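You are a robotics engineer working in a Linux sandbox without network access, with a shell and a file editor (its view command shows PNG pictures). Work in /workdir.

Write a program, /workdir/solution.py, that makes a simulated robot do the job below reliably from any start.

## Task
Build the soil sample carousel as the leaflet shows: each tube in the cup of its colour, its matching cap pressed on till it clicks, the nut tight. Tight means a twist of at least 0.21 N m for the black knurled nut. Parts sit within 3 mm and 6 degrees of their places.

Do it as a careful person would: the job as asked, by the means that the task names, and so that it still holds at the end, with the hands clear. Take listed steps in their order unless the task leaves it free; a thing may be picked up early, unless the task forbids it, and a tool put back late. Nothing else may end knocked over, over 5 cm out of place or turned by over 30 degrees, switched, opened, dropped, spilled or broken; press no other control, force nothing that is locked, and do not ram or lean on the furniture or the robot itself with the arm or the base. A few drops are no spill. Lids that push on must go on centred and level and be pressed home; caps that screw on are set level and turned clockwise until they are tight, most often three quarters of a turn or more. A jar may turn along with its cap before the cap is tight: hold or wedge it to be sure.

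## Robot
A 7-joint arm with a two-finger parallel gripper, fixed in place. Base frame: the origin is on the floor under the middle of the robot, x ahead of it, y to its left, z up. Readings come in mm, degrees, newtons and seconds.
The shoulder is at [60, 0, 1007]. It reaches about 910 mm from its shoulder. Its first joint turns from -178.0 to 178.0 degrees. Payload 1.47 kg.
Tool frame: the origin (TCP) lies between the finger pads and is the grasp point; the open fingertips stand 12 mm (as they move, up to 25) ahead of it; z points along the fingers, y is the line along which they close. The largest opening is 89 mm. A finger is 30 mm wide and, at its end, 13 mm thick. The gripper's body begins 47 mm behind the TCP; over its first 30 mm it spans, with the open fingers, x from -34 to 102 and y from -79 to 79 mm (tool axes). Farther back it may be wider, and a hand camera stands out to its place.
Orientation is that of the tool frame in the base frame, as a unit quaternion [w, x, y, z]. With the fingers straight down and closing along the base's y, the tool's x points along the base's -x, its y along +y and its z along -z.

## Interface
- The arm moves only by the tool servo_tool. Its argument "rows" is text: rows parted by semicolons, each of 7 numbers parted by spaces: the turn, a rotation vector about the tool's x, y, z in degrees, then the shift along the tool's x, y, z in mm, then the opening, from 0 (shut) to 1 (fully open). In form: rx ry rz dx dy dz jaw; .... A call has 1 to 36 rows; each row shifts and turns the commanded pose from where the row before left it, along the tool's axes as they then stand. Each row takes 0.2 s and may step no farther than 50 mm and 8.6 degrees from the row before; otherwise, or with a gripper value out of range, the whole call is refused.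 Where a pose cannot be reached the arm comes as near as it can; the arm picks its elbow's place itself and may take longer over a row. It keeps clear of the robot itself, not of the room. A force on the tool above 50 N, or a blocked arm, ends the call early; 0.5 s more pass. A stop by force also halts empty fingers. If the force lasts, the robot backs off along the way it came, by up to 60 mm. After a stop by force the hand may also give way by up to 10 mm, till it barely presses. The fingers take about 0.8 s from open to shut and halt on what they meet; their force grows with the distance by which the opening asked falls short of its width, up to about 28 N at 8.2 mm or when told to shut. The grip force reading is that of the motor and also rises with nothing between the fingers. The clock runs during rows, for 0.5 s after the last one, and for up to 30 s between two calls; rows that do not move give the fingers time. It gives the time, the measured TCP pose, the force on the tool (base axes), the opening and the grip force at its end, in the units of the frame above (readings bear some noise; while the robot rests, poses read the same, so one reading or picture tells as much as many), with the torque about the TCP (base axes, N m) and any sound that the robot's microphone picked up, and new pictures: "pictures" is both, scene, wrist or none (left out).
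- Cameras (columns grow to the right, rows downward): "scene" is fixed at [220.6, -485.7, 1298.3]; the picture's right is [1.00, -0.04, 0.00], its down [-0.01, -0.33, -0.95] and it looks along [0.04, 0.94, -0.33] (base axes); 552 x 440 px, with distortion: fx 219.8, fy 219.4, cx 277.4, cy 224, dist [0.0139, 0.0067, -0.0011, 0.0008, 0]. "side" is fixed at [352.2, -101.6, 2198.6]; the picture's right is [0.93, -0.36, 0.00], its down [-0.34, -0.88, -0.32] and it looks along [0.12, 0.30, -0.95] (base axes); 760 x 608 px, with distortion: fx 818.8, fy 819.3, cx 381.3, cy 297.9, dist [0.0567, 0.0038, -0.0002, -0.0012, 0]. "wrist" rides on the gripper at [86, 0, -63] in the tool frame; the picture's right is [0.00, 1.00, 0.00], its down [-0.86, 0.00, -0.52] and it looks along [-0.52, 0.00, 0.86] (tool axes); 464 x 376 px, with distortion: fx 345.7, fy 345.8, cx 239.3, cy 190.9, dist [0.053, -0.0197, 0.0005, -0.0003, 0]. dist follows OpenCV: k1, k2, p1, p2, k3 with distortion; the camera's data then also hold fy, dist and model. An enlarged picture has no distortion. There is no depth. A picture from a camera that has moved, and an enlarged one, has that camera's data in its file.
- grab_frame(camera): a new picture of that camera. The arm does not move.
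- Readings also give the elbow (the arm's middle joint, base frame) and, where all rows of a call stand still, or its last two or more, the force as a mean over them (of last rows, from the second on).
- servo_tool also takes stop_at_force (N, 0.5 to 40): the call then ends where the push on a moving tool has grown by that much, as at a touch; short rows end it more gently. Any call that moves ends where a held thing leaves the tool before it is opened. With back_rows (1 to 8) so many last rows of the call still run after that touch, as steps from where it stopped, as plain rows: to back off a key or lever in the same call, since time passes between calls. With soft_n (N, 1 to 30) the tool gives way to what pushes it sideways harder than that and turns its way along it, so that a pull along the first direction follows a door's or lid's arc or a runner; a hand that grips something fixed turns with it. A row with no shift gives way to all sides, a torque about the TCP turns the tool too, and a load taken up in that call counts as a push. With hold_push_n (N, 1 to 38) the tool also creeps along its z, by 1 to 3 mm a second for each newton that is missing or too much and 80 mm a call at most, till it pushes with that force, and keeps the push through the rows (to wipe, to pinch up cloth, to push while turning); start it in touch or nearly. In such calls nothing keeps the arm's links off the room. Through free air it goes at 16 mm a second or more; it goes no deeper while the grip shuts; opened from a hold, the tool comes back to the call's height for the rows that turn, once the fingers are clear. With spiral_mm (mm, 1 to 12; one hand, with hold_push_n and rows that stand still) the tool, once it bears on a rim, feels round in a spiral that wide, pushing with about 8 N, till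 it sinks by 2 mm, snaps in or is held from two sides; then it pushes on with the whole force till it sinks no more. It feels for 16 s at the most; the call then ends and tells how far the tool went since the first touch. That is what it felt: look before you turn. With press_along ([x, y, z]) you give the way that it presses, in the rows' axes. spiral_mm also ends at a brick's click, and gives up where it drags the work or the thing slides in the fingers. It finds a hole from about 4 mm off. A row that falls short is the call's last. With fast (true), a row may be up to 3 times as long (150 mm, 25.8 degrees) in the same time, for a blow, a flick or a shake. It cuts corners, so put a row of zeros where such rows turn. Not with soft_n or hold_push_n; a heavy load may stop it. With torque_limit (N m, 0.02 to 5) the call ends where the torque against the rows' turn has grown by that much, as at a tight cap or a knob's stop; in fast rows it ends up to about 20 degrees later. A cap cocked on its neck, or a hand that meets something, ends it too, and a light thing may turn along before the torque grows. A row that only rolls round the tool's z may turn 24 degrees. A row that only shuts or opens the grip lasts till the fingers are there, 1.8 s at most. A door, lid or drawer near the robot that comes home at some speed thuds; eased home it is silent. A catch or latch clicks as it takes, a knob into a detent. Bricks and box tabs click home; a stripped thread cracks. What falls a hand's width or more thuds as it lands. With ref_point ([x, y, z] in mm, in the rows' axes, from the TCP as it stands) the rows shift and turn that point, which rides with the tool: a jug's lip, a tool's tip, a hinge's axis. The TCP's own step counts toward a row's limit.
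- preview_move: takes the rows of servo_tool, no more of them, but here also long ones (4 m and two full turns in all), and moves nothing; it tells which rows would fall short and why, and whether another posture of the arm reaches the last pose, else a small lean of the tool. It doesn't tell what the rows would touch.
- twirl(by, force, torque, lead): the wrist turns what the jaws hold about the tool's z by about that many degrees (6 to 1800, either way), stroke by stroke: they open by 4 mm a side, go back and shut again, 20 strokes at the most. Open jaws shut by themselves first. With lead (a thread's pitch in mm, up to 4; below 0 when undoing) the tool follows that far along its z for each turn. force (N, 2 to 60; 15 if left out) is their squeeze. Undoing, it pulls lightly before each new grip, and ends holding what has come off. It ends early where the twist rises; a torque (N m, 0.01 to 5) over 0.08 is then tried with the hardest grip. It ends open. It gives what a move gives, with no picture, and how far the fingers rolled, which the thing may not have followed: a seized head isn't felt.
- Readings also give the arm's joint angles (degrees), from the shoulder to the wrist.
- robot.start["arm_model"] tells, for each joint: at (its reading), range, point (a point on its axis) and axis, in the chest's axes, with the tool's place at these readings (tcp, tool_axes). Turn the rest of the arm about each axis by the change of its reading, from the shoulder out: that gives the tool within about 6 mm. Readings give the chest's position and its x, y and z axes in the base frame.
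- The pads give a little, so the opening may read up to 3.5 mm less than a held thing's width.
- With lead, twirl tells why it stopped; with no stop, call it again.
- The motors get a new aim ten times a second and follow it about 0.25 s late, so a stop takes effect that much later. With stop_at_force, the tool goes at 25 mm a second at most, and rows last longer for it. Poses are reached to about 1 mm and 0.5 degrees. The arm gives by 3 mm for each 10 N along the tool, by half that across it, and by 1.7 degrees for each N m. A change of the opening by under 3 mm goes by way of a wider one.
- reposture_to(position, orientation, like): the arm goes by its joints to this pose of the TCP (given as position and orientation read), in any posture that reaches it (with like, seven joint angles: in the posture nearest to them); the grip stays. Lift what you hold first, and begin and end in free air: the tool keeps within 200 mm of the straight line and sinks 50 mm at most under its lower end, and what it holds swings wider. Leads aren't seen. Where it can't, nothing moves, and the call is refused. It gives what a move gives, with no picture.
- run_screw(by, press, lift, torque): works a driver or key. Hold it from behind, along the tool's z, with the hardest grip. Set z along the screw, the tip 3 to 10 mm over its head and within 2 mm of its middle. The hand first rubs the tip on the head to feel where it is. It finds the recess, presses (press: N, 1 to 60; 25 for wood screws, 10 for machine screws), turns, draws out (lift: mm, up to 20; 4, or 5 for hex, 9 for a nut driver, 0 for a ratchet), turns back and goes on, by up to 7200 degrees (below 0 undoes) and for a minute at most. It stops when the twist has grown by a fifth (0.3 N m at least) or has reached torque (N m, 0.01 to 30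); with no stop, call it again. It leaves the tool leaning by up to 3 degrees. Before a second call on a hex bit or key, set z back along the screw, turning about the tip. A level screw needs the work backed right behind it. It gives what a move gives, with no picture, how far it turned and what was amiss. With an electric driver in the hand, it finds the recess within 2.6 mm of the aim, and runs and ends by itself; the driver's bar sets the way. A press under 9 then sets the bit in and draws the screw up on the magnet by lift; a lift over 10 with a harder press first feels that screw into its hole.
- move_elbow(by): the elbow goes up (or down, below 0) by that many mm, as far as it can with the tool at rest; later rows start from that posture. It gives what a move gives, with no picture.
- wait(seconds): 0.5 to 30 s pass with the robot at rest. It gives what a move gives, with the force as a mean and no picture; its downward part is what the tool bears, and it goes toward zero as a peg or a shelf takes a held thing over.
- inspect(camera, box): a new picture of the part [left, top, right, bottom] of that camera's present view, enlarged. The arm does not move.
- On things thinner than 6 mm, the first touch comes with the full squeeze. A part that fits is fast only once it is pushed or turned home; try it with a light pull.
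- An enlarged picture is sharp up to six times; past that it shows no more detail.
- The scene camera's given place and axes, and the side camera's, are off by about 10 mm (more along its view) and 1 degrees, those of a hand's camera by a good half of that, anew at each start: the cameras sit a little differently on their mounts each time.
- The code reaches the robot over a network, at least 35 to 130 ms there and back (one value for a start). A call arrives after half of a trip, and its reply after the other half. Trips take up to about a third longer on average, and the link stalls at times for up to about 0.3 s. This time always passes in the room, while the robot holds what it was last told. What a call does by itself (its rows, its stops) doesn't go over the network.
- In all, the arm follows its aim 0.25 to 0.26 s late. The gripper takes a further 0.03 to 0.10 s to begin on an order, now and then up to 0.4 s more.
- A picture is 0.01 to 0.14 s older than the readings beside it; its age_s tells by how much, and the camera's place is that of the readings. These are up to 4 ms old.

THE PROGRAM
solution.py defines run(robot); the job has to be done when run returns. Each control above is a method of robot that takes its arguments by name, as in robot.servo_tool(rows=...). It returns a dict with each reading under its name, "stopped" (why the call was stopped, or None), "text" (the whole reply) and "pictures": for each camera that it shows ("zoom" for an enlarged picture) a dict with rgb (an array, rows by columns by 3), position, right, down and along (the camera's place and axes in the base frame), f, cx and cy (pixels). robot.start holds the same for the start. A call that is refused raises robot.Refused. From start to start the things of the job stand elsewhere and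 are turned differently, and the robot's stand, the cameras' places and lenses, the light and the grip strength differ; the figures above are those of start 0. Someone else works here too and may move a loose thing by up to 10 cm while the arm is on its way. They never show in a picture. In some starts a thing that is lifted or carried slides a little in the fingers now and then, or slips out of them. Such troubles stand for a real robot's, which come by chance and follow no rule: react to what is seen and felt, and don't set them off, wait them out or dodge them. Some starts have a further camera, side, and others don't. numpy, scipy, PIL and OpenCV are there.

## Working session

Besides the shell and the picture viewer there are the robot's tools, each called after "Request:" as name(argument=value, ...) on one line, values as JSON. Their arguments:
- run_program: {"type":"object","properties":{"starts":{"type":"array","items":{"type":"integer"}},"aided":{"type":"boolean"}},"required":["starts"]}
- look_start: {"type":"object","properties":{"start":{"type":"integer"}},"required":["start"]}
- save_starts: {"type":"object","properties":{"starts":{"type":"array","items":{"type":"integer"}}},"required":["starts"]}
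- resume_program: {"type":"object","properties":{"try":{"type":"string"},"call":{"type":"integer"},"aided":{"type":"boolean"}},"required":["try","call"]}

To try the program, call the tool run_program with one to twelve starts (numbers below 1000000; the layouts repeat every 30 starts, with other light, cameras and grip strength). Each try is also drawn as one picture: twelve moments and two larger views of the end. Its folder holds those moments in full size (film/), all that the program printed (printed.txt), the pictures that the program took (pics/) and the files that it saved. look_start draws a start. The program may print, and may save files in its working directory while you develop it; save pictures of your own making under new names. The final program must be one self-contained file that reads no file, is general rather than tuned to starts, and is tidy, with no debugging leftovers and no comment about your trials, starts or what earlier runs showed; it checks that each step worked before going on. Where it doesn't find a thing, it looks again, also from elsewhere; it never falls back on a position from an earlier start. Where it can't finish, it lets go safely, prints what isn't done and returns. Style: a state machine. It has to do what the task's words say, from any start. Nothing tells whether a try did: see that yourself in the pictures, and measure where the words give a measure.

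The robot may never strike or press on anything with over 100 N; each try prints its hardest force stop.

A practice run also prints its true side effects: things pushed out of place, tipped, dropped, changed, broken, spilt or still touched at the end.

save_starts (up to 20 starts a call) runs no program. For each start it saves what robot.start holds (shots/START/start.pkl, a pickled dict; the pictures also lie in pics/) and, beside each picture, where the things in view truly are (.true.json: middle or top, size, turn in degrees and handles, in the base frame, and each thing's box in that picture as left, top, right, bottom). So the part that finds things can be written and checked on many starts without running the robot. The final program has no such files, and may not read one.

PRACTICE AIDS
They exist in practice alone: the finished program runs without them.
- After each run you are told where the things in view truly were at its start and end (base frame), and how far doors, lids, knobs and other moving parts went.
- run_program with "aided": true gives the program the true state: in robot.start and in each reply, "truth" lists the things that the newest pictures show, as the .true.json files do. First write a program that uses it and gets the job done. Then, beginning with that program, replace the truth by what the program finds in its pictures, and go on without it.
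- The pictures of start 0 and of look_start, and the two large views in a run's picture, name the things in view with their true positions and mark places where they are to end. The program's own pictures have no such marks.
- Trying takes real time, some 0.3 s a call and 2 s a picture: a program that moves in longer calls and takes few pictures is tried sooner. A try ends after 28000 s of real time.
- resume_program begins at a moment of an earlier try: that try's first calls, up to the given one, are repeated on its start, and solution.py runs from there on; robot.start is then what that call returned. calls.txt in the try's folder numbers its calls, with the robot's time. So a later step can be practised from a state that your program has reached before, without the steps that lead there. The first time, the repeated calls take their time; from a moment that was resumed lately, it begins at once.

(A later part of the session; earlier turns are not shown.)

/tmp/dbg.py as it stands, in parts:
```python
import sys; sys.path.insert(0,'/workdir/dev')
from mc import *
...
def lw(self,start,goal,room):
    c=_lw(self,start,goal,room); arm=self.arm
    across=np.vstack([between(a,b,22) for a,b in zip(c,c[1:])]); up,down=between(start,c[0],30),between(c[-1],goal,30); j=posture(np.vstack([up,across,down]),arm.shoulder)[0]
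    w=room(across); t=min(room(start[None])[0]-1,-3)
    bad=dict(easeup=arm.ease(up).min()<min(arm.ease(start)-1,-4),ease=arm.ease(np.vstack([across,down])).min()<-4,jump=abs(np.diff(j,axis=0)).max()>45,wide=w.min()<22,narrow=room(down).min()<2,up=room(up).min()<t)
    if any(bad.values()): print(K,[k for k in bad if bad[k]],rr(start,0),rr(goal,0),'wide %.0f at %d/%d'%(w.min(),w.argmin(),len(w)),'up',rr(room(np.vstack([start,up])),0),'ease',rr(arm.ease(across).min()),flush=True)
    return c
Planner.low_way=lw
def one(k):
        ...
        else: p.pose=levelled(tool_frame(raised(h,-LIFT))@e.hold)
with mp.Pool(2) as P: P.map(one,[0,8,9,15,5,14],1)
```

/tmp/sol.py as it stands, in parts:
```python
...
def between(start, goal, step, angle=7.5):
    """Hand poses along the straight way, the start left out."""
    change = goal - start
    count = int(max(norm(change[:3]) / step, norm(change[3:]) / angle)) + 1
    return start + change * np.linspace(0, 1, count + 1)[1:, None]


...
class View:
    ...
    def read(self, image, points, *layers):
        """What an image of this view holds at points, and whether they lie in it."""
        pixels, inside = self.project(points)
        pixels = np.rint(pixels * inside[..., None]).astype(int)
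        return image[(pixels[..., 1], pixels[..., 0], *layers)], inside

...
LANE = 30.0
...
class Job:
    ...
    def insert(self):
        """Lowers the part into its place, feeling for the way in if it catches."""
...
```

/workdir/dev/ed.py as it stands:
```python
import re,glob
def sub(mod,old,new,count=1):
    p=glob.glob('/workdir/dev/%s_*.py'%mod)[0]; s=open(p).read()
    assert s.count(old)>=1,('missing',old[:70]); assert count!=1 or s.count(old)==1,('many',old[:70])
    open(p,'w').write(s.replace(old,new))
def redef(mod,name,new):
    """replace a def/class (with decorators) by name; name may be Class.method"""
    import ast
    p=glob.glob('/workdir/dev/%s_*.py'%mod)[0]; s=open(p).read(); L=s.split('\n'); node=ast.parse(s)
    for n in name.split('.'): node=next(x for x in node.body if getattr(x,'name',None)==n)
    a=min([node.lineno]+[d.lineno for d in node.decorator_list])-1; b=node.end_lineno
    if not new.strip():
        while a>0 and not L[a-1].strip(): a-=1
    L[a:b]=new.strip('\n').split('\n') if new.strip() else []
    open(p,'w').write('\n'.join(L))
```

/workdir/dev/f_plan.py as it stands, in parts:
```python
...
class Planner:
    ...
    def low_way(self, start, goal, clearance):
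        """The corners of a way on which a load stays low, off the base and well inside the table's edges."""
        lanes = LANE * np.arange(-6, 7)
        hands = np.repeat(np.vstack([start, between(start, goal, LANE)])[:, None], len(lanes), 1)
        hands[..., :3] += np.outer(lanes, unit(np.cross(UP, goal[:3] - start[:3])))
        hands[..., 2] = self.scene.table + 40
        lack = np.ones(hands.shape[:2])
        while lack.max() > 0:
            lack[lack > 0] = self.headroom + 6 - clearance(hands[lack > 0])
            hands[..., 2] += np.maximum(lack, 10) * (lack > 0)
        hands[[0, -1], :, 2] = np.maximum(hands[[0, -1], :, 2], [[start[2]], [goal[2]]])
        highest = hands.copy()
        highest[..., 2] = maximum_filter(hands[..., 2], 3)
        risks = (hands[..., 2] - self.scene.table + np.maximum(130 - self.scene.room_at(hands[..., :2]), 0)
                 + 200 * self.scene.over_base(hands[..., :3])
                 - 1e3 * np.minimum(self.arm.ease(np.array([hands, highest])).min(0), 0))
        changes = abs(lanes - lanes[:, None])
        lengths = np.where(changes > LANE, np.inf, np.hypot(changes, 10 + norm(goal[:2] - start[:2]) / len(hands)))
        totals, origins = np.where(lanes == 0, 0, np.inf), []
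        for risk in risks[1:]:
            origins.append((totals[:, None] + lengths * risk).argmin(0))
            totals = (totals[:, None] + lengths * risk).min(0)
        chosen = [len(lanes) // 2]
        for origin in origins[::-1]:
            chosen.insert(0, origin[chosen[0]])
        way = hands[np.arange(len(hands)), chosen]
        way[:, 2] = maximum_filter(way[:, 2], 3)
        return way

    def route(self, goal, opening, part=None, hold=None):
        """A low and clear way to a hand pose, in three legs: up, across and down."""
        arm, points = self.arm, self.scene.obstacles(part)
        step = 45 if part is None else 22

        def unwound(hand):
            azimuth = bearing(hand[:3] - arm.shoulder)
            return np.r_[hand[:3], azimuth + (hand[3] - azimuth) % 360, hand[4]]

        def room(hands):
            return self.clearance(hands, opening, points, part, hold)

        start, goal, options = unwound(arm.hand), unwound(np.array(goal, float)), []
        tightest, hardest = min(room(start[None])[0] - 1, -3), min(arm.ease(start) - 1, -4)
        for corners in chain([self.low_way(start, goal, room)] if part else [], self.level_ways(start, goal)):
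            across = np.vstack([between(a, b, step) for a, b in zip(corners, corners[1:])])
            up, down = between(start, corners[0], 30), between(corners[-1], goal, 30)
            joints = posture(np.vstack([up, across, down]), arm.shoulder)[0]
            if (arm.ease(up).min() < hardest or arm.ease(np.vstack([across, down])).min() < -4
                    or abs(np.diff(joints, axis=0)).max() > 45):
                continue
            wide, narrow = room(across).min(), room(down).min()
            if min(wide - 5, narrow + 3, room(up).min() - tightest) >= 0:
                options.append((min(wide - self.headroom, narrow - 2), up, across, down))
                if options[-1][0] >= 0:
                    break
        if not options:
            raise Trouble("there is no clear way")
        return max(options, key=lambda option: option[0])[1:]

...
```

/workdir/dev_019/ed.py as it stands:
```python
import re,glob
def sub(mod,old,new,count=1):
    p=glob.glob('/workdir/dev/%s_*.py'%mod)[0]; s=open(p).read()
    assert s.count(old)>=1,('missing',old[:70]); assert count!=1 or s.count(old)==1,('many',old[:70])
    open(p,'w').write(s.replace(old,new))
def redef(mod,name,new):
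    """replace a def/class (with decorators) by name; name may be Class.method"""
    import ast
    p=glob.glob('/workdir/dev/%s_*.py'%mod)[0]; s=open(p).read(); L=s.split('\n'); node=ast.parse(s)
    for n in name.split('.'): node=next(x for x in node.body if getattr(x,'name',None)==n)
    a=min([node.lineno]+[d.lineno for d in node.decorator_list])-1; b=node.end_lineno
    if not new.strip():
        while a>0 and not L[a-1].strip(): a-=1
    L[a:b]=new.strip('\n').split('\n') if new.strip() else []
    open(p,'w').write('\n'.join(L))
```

View /workdir/pics/t.png

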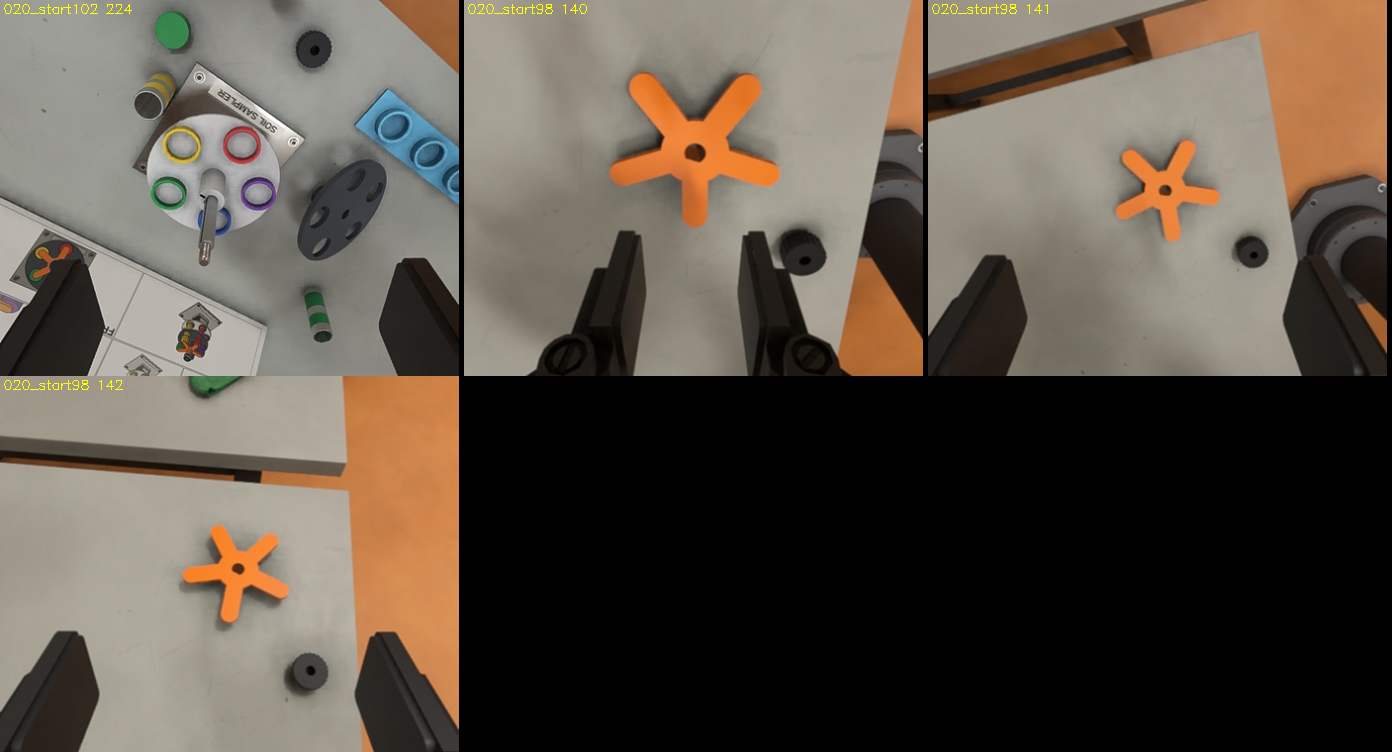

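```bash
cd /workdir && export OMP_NUM_THREADS=1 OPENBLAS_NUM_THREADS=1; python3 - <<'E'
import sys; sys.path.insert(0,'/workdir/dev')
from ed import *
sub('f','''np.vstack([start, between(start, goal, LANE)])[:, None]''','''np.vstack([start, between(start, goal, 0.6 * LANE)])[:, None]''')
sub('f','''        lack = np.ones(hands.shape[:2])
''','''        lack = 1.0 * (abs(lanes) <= LANE * np.minimum(*np.arange(len(hands))[[[range(len(hands))], [range(len(hands))[::-1]]]]).T)
''') if False else None
sub('f','''        lack = np.ones(hands.shape[:2])
''','''        count = np.arange(len(hands))[:, None]
        lack = 1.0 * (abs(lanes) <= LANE * np.minimum(count, count[::-1]))
''')
sub('f','self.headroom + 6 - clearance','self.headroom - 3 - clearance')
sub('f','np.maximum(lack, 10) * (lack > 0)','np.maximum(lack, 8) * (lack > 0)')
sub('f','''        step = 45 if part is None else 22
''','''        step, headroom = (22, self.headroom - 9) if part else (45, self.headroom)
''')
sub('f','min(wide - self.headroom, narrow - 2)','min(wide - headroom, narrow - 2)')
s=open('/tmp/dbg.py').read().replace('w.min()<22','w.min()<13').replace('[0,8,9,15,5,14]','[0,8,9,15,5,14,12,2]')
s=s.replace("    return c\n","    if c[:,2].max()>goal[2]+45 and c[:,2].max()>960: print(K,'HIGH',round(c[:,2].max()),rr(start,0),rr(goal,0),flush=True)\n    return c\n")
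open('/tmp/dbg.py','w').write(s)
E
time python3 /tmp/dbg.py | sed -e 's/\.0//g' -e 's/, /,/g'
```

```text
(9,'green tube') HIGH 1002 [270,642,847,320,-10] [617,408,948,240,-10]
(9,'blue tube') ['ease'] [387,315,847,360,0] [580,448,948,260,0] wide 19 at 2/26 up [30,33] ease -13.1
(9,'blue tube') HIGH 1025 [387,315,847,360,0] [580,448,948,260,0]
real	2m46.491s
user	5m25.565s
sys	0m0.929s
```

```bash
cd /workdir && sed -n '215,420p' dev/d_sight.py; cat dev/tref.py
```

```text
                scale = np.maximum(noise, 20 / 2.5 ** step if starts else reach / 3)
                weights = 0.1 / noise ** 2 / (1 + (gaps / scale) ** 2)
                normal, target = normal + rows.T @ (rows * weights[:, None]), target - rows.T @ (gaps * weights)
            change = change + np.linalg.solve(normal, target)
            pose = moved(guess, (change * slack)[:6], axes, pivot)
            camera.mount = mount @ frame((change * slack)[6:9], turn((change * slack)[9:]))
        starts = None
    return pose


def colour_support(shape, poses, view, visible=True):
    """How well the colours agree at one pose or at many, from 0 to 1, and how many dabs tell."""
    points, normals = placed(poses, shape.dabs[:, :3]), placed(poses, shape.dabs[:, 3:6], shifted=False)
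    strength, inside = view.read(view.colours, points, shape.dabs[:, 6].astype(int))
    rays, shows = unit(view.eye - points), shape.dabs[:, 7]
    from_below = (shows == BESIDE) & (dot(rays, poses[..., None, :3, 2]) < 0)
    counts = inside & visible & (dot(normals, rays) * np.where(from_below, -1, 1) > 0.15)
    must, must_not = counts & (shows == SHOWS), counts & (shows != SHOWS)

    def mean(values, where):
        return (values * where).sum(-1) / (where.sum(-1) + 0.3)

    usual = np.maximum(mean(strength, must), CLEAR)[..., None]
    right = mean(np.minimum(strength / CLEAR, 1), must)
    wrong = mean(np.clip(2 * strength / usual - 0.6, 0, 1), must_not)
    return right * (1 - wrong), must.sum(-1)


def edge_support(shape, poses, view):
    """How well edges of the right direction lie near the shape's at many poses, and how many tell."""
    points, tangents = outline(shape.edges[::len(shape.edges) // 70 + 1], poses, view.eye)
    doubled, inside = view.read(view.directions, points)
    x, y = np.moveaxis(picture_normals(view, points, tangents)[1], -1, 0)
    agreement = inside * (doubled[..., 0] * (x * x - y * y) + doubled[..., 1] * 2 * x * y)
    return agreement.sum(-1) / (inside.sum(-1) + 1), inside.sum(-1)


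@dataclass
class Sighting:
    """A pose, and how well the pictures bear it out."""

    pose: np.ndarray
    edges: float        # share of the visible edges that are there
    colour: float
    count: int          # edges sought
    dabs: int = 0       # points at which the colour was seen
    mark: float = 9.0   # how clearly the mark tells the turn

    @property
    def good(self):
        return self.count >= 20 and self.edges > 0.5 and self.colour > (0.2 if self.edges > 0.85 else 0.5)

    @property
    def absent(self):
        return self.count >= 40 and self.edges < 0.5 and self.colour < 0.4

    @property
    def merit(self):
        return self.edges * self.count / (self.count + 8) + self.colour * self.dabs / (self.dabs + 2)

    @property
    def tally(self):
        """Like merit, but it grows with the number of edges that the pose explains."""
        return (self.edges - 0.45) * self.count * self.colour


def judge(shape, pose, views, others=()):
    sought, there, agreement, dabs = 0, 0, 0.0, 0
    for view in views:
        match = match_edges(shape, pose, view, others, 1.0)
        _, _, gaps, noise = misfit(shape, pose, view, match)
        sought, there = sought + len(match[0]), there + (abs(gaps) < 0.3 + 1.5 * noise).sum()
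        if shape.colour:
            visible = view.shows(apply(pose, shape.dabs[:, :3]), [(shape, pose), *others])
            share, count = colour_support(shape, pose, view, visible)
            agreement, dabs = agreement + share * count, dabs + count
    return Sighting(pose, there / max(sought, 1), agreement / dabs if dabs else 1.0, sought, dabs)


def turn_to_mark(shape, pose, views, others=()):
    """Of the like turns of a part, the one that has its mark in place; and how clear that is."""
    turns = [pose @ upright((0, 0, 0), 360.0 * k / shape.symmetry) for k in range(shape.symmetry)]
    contrasts = []
    for option in turns:
        samples = [np.zeros(1)]
        for view in views:
            rows = [apply(option, shape.mark + [0, y, 0]) for y in (0, -3, 3)]
            on, *beside = (view.read(view.tones, row)[0].mean(-1) for row in rows)
            clear = np.all([view.shows(row, [(shape, option), *others]) for row in rows], axis=0)
            samples.append(np.min(shape.mark_sign * (on - np.array(beside)), axis=0)[clear])
        contrasts.append(np.concatenate(samples).mean())
    order = np.argsort(contrasts)
    return turns[order[-1]], contrasts[order[-1]] - max(contrasts[order[-2]], 0)


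def resting_poses(shape, posture, centres):
    """The poses of a part in a posture about each of some centres, at all turns that differ."""
    sector = 360.0 if posture == LYING else 360.0 / shape.symmetry if shape.symmetry else 1.0
    step = 15.0 if posture == LYING else 6.0 if shape.symmetry == 4 else 9.0
    turns = Rotation.from_euler("yz", [[posture, yaw] for yaw in np.arange(0, sector, step)],
                                degrees=True).as_matrix()
    poses = np.tile(np.eye(4), (len(centres), len(turns), 1, 1))
    poses[..., :3, :3] = turns
    poses[..., :3, 3] = centres[:, None] - turns[:, :, 2] * shape.height / 2
    return poses.reshape(-1, 4, 4)


def propped_poses(shape, pose):
    """Poses near to one in which the part is propped up on one side, its lowest point as high as before."""
    middle, poses = shape.middle(pose), []
    for lift, way in product((3, 6, 10, 16, 26), towards(np.arange(0, 360, 30.0))):
        lean = np.degrees(np.arctan2(lift, max(1.5 * shape.radius, 0.8 * shape.height)))
        poses.append(moved(pose, np.r_[0, 0, 0, lean * way], np.eye(3), middle))
        poses[-1][2, 3] += apply(pose, shape.hull)[:, 2].min() - apply(poses[-1], shape.hull)[:, 2].min()
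    shifts = np.array([frame((x, y, 0)) for x, y in product(range(-6, 7, 2), repeat=2)])
    return (shifts[:, None] @ np.array(poses)).reshape(-1, 4, 4)


def coloured_places(shape, view, level):
    """Points at a level which the picture shows near to a patch that may be the part."""
    def distance_to(mask):
        return cv2.distanceTransform(np.uint8(~mask), cv2.DIST_L2, 3).clip(0, 1e4) * pixel

    pixel = (view.eye[2] - level) / max(-view.pose[2, 2], 0.5) / view.focal
    coloured = view.colours[..., COLOURS.index(shape.colour)] > 0.8 * CLEAR
    small = shape.radius < 30
    too_wide = distance_to(distance_to(~coloured) > 30) < 36
    near = distance_to(distance_to(~coloured | too_wide) > 2) < (40 if shape.symmetry == 1 else 12)
    step = max((3.0 if small else 5.0) / pixel, 1.0)
    pixels = np.mgrid[0:view.size[0] - 1:step, 0:view.size[1] - 1:step].reshape(2, -1).T
    rays = view.rays(pixels[near[pixels[:, 1].astype(int), pixels[:, 0].astype(int)]])
    rays = rays[unit(rays)[:, 2] < -0.5]
    points = view.eye + rays * (level - view.eye[2]) / rays[:, 2:]
    return points[~view.behind_fingers(points, 3.0)]


def pooled(measure, shape, poses, views, doubt):
    """A measure of support at many poses, as a mean over the views that see each."""
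    total, weight = np.zeros(len(poses)), np.full(len(poses), float(doubt))
    for view in views:
        seen = np.flatnonzero(view.project(shape.middle(poses))[1])
        for some in np.array_split(seen, len(seen) // 2000 + 1):
            share, count = measure(shape, poses[some], view)
            total[some] += share * count
            weight[some] += count
    return total / weight


def likeliest(shape, poses, views):
    """The pose whose edges some pictures support best."""
    return poses[pooled(edge_support, shape, poses, views, 25).argmax()]


def best_poses(shape, poses, views, count):
    """The few poses, well apart, that some pictures support best, each with its merit."""
    merit = 3 * pooled(edge_support, shape, poses, views, 25)
    if shape.colour:
        merit += pooled(colour_support, shape, poses, views, 5)
    best = []
    while len(best) < count and merit.max(initial=0) > 0:
        best.append((merit.max(), poses[merit.argmax()]))
        near = norm(shape.middle(poses) - shape.middle(best[-1][1])) < 15
        merit[near & (abs(poses[:, 2, 2] - best[-1][1][2, 2]) < 0.5)] = 0
    return best


def posture_of(pose):
    return 90.0 * round(lean_of(pose) / 90)


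def resting_slack(pose, height=3.0):
    lean = 8.0 * (3 < lean_of(pose) < 177)
    return np.array([8, 8, height, lean, lean, 10])


def depth_points(first, second):
    """Points, in the first camera's frame, of all that shows edges in two pictures side by side."""
    baseline = second.eye - first.eye
    down = unit(np.cross(first.pose[:3, 2], baseline))
    axes = np.stack([unit(baseline), down, np.cross(unit(baseline), down)], 1)
    lens = np.array([[first.focal, 0, first.centre[0]], [0, first.focal, first.centre[1]], [0, 0, 1]])
    span = 112
    pair = [cv2.warpPerspective(view.rgb, lens @ axes.T @ view.pose[:3, :3] @ np.linalg.inv(lens),
                                tuple(map(int, view.size)), borderMode=cv2.BORDER_REPLICATE)
            for view in (first, second)]
    matcher = cv2.StereoSGBM_create(0, span, 5, P1=300, P2=1500, disp12MaxDiff=1, uniquenessRatio=15,
                                    speckleWindowSize=60, speckleRange=1)
    shift = matcher.compute(*(np.pad(image, ((0, 0), (span, 0), (0, 0))) for image in pair))[:, span:] / 16
    tones = cv2.GaussianBlur(np.sqrt(pair[0].astype(np.float32)), (0, 0), 1)
    along, across = (norm(cv2.Sobel(tones, -1, *way) / 8) for way in ((1, 0), (0, 1)))
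    telling = (along > 2 * first.faintest) & (along > 0.35 * across)
    v, u = np.nonzero(telling & (shift > 8) & (np.arange(first.size[0]) > shift + 2))
    local = np.c_[u - first.centre[0], v - first.centre[1], np.full(len(u), first.focal)]
    points = first.eye + (local * norm(baseline) / shift[v, u, None]) @ axes.T
    clear = ~first.behind_fingers(points, 4.0) & ~second.behind_fingers(points, 4.0)
    return apply(np.linalg.inv(first.pose), points[clear])
"""re-run find on every logged search / compare with truth: tref.py RUNPREFIX..."""
from off import *
import multiprocessing as mp, itertools
def one(name):
    R=Run(name); out=[]; n=0
    for key,g in itertools.groupby(range(len(R.L)),lambda i:(R.L[i]['state'],R.L[i]['part'])):
        g=list(g)
        if key[0]!='search': continue
        sc=R.scene(g[0]); p=sc.named(key[1]); V=[R.view(i) for i in g[-4:]]; T={}
        for i in g[-4:]: T.update(R.L[i]['truth'])
        t=T.get(p.name)
        if p.pose is not None or not t: continue
        sc.review(V); sc.find(p,V); n+=1
        if p.pose is None: out.append('v%d %s NONE %s %s seen%d'%(g[0],p.name,t['centre'],t['tilt'],len(showing(V,np.array(t['centre'])))))
        elif norm(centre(p,p.pose)-t['centre'])>(6 if p.name=='star' else 3) or (abs(lean_of(p.pose)-t['tilt'])>8 and not(p.name=='collar' and t['tilt']==180)): out.append('v%d %s err%s lean %.0f/%s'%(g[0],p.name,rr(centre(p,p.pose)-t['centre']),lean_of(p.pose),t['tilt']))
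    return '%s n%d %s'%(name,n,'; '.join(out))
if __name__=='__main__':
    import os,io,contextlib
    names=[os.path.basename(d) for a in sys.argv[1:] for d in sorted(glob.glob('/workdir/runs/%s*'%a))]
    def q(n):
        with contextlib.redirect_stdout(io.StringIO()): return one(n)
    with mp.Pool(2) as P: print('\n'.join(P.map(q,names,1)))
```

```bash
cd /workdir && sed -n '62,245p' dev/c_shapes.py
```

```text
    def add_edges(self, points, tangents, flank=0.0):
        rows = np.c_[points, np.broadcast_to(tangents, points.shape), np.full(len(points), flank)]
        self.edges = np.vstack([self.edges, rows])

    def circle(self, radius, z, centre=(0, 0)):
        points, outward = around(radius, z, int(np.clip(2.5 * radius, 16, 72)), centre)
        self.add_edges(points, np.cross(UP, outward))

    def line(self, start, end, flank=0.0):
        start, end = np.array(start, float), np.array(end, float)
        count = int(np.clip(norm(end - start) / 2.5, 2, 24))
        self.add_edges(start + np.outer((np.arange(count) + 0.5) / count, end - start),
                       unit(end - start), flank)

    def flanks(self, radius, bottom, top):
        """The outline of a cylinder's side, which moves with the eye."""
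        for side in (radius, -radius):
            self.line((0, 0, bottom + 1), (0, 0, top - 1), side)

    def body(self, inner, outer, bottom, top, centre=(0, 0)):
        self.bodies = np.vstack([self.bodies, [*centre, inner, outer, bottom, top]])
        for z in np.linspace(bottom, top, int((top - bottom) / 8) + 2):
            self.hull = np.vstack([self.hull, around(outer, z, int(outer) + 2, centre)[0]])

    def paint(self, points, normals, colour=None, shows=SHOWS):
        """Where a colour must show, or must not."""
        rows = np.c_[points, unit(np.broadcast_to(normals, points.shape) * 1.0),
                     np.tile([COLOURS.index(colour or self.colour), shows], (len(points), 1))]
        self.dabs = np.vstack([self.dabs, rows])

    def paint_puck(self, inner, bottom):
        """Paints a squat round part all over, and the ground about it in any other colour."""
        face = max(inner + 3, self.radius - 5)
        self.paint(around(face, self.height, 8)[0], UP)
        self.paint(around(face, bottom, 8)[0], -UP)
        self.paint(*around(self.radius, (bottom + self.height) / 2, 8))
        for z, way in ((bottom - 2, -1), (self.height + 2, 1)):
            points, outward = around(self.radius + 4, z, 10)
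            self.paint(points, 0.4 * UP - outward * way, shows=BESIDE)

    def hub(self):
        """The hub of a plate or of the star, with its mark."""
        self.body(6.45, 12, 0, self.height)
        self.circle(12, self.height)
        self.circle(6.3, self.height)
        self.flanks(12, self.flange + 1, self.height)
        self.mark = np.array([[x, 0, self.height] for x in (7.5, 8.5, 9.5)])


def base_shape():
    shape = Shape(99, SPINDLE_TIP, symmetry=4)
    for side in (0, 90, 180, 270):
        out, along = towards(side), towards(side + 90)
        shape.line(69.6 * out - 68 * along + 5.9 * UP, 69.6 * out + 68 * along + 5.9 * UP)
        shape.line(28.5 * out - 23 * along + 48.5 * UP, 28.5 * out + 23 * along + 48.5 * UP)
        shape.body(0, 8, 6, 48.7, 21 * (out + along)[:2])
    shape.hull = np.vstack([shape.hull, shape.edges[:, :3]])
    shape.body(0, 28.3, 6, 48.7)
    shape.body(0, 6, 48.7, 164.5)
    shape.body(0, 3, 164.5, SPINDLE_TIP)
    shape.circle(19.3, 51.4)
    shape.circle(3, SPINDLE_TIP)
    shape.flanks(4, 167, SPINDLE_TIP - 1)
    shape.mark = np.array([[x, 0, 51.4] for x in (9.0, 11.0, 13.0, 15.0, 17.0)])
    return shape


def collar_shape():
    shape = Shape(14, 9, "brass", 28, 6.5, postures=(STANDING, LYING))
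    shape.body(6.5, 14, 0, 9)
    for z, rim in ((0, 0.7), (9, 8.3)):
        shape.circle(14, rim)
        shape.circle(6.8, z)
    shape.flanks(14, 0, 9)
    shape.paint_puck(6.5, 0)
    return shape


def cup_plate_shape():
    shape = Shape(64, 44, "purple", 24, 14, flange=11.5, symmetry=1)
    shape.body(0, 64, 0, 4.3)
    shape.circle(64, 4.0)
    shape.hub()
    for colour in SEATS:
        centre = seat_centre(colour)
        shape.body(13.75, 17, 4.3, 10.8, centre)
        shape.circle(16.9, 11.3, centre)
        shape.circle(17, 4.3, centre)
        shape.circle(13.75, 4.8, centre)
        shape.paint(around(15.4, 10.8, 8, centre)[0], UP, colour)
        shape.paint(np.array([[*centre, 4.3]]), UP, colour, shows=LACKS)
    return shape


def guide_plate_shape():
    shape = Shape(65, 42, "grey", 24, 17, flange=5, symmetry=5, mark_sign=1.0)
    shape.body(60, 65, 0, 5)
    shape.body(0, 32, 0, 5)
    shape.circle(65, 5.4)
    shape.circle(65, 0)
    shape.hub()
    for colour, angle in SEATS.items():
        centre = seat_centre(colour)
        shape.body(13.8, 19, 0, 5, centre)
        shape.body(0, 14, 0, 5, 48 * towards(angle + 36)[:2])
        shape.circle(13.75, 5.4, centre)
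        shape.circle(13.75, 0.4, centre)
        shape.paint(np.array([r * towards(angle + a) + 5 * UP
                              for r, a in ((25, 0), (40, 36), (58, 24), (58, 48))]), UP)
        shape.paint(around(6, 2, 3, centre)[0], UP, shows=LACKS)
    shape.paint(around(72, 3, 15)[0], UP, shows=LACKS)
    return shape


def tube_shape(colour):
    shape = Shape(13, 75, colour, 26, 20, postures=(STANDING, LYING, INVERTED))
    shape.body(11.5, 13, 0, 75)
    shape.body(0, 13, 0, 2)
    for z in (12, 36, 48, 64):
        shape.circle(13, z)
    shape.circle(12.7, 75)
    shape.circle(11.4, 75)
    shape.flanks(13, 11, 75)
    for z in (16, 24, 32, 52, 60):
        shape.paint(*around(13, z, 10))
    for z in (6, 41, 44, 70):
        shape.paint(*around(13, z, 10), shows=LACKS)
    return shape


def cap_shape(colour):
    shape = Shape(16, 14.3, colour, 32, 11.3, postures=(STANDING, LYING, INVERTED))
    shape.body(13.2, 15.6, 0, 14.3)
    shape.body(0, 15.4, 8, 14.3)
    shape.circle(15.85, 0)
    shape.circle(15.35, 14.3)
    shape.circle(13.2, 0)
    shape.circle(13.2, 7.7)
    shape.flanks(15.8, 0, 14.3)
    shape.paint_puck(0, 0)
    shape.paint(around(4, 14.3, 4)[0], UP)
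    return shape


def star_shape():
    shape = Shape(54, 20, "orange", 24, 13.5, flange=5, symmetry=5)
    shape.body(0, 20, 0, 5)
    shape.hub()
    for angle in SEATS.values():
        out, along = towards(angle), towards(angle + 90)
        for side in (8 * along, -8 * along):
            shape.line(20 * out + side + 5 * UP, 46 * out + side + 5 * UP)
        outward = towards(angle + np.arange(-75, 76, 25))
        shape.add_edges(46 * out + 8 * outward + 5 * UP, np.cross(UP, outward))
        for radius in (26, 36, 46):
            shape.body(0, 7.8, 0, 5, radius * out[:2])
        shape.paint(np.outer((20, 30, 40, 50), out) + 5 * UP, UP)
        shape.paint(np.array([r * towards(angle + a) + 3 * UP
                              for r, a in ((34, 36), (46, 20), (46, 52), (61, 0))]), UP, shows=LACKS)
    return shape


def nut_shape():
    shape = Shape(16, 20, "black", 32, 12, postures=(STANDING, LYING, INVERTED))
    shape.body(4.3, 15.6, 6.8, 19.6)
    shape.body(4.3, 9, 0, 6.5)
    for radius, z in ((15.5, 19.5), (15.6, 6.8), (4.2, 20), (9, 0), (4.3, 0)):
        shape.circle(radius, z)
    shape.flanks(15.8, 6.5, 20)
    shape.paint_puck(4.3, 6.5)
    shape.paint(*around(9, 2, 8))
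    shape.flanks(9, -1, 7)
    return shape


@dataclass(eq=False)
class Thing:
    """A part of the kit, or its base."""

    name: str
    shape: Shape
    seat: np.ndarray = None         # its place in the frame of the base
    pose: np.ndarray = None         # None while it is lost
    last_seen: np.ndarray = None    # where to look first once it is lost
```

```bash
cd /workdir && ls && ls dev && wc -l dev/[a-z]_*.py
```

```text
dev
dev_019
pics
runs
shots
solution.py
start0
a_geom.py
an.sh
b_arm.py
build.sh
bundle.py
c_shapes.py
cal0.pkl
cfg.py
d_sight.py
e_scene.py
ed.py
f_plan.py
g_job.py
layouts.pkl
mc.py
mcrisk.py
meas.py
meas2.py
mini.py
off.py
sheet.py
t.py
t1.py
t2.py
tclut.py
tfind.py
tip.pkl
tmap.py
tplan.py
tr.sh
tref.py
tstock.py
x1.py
zdev.py
   130 dev/a_geom.py
   169 dev/b_arm.py
   280 dev/c_shapes.py
   410 dev/d_sight.py
   267 dev/e_scene.py
   409 dev/f_plan.py
   482 dev/g_job.py
  2147 total
```

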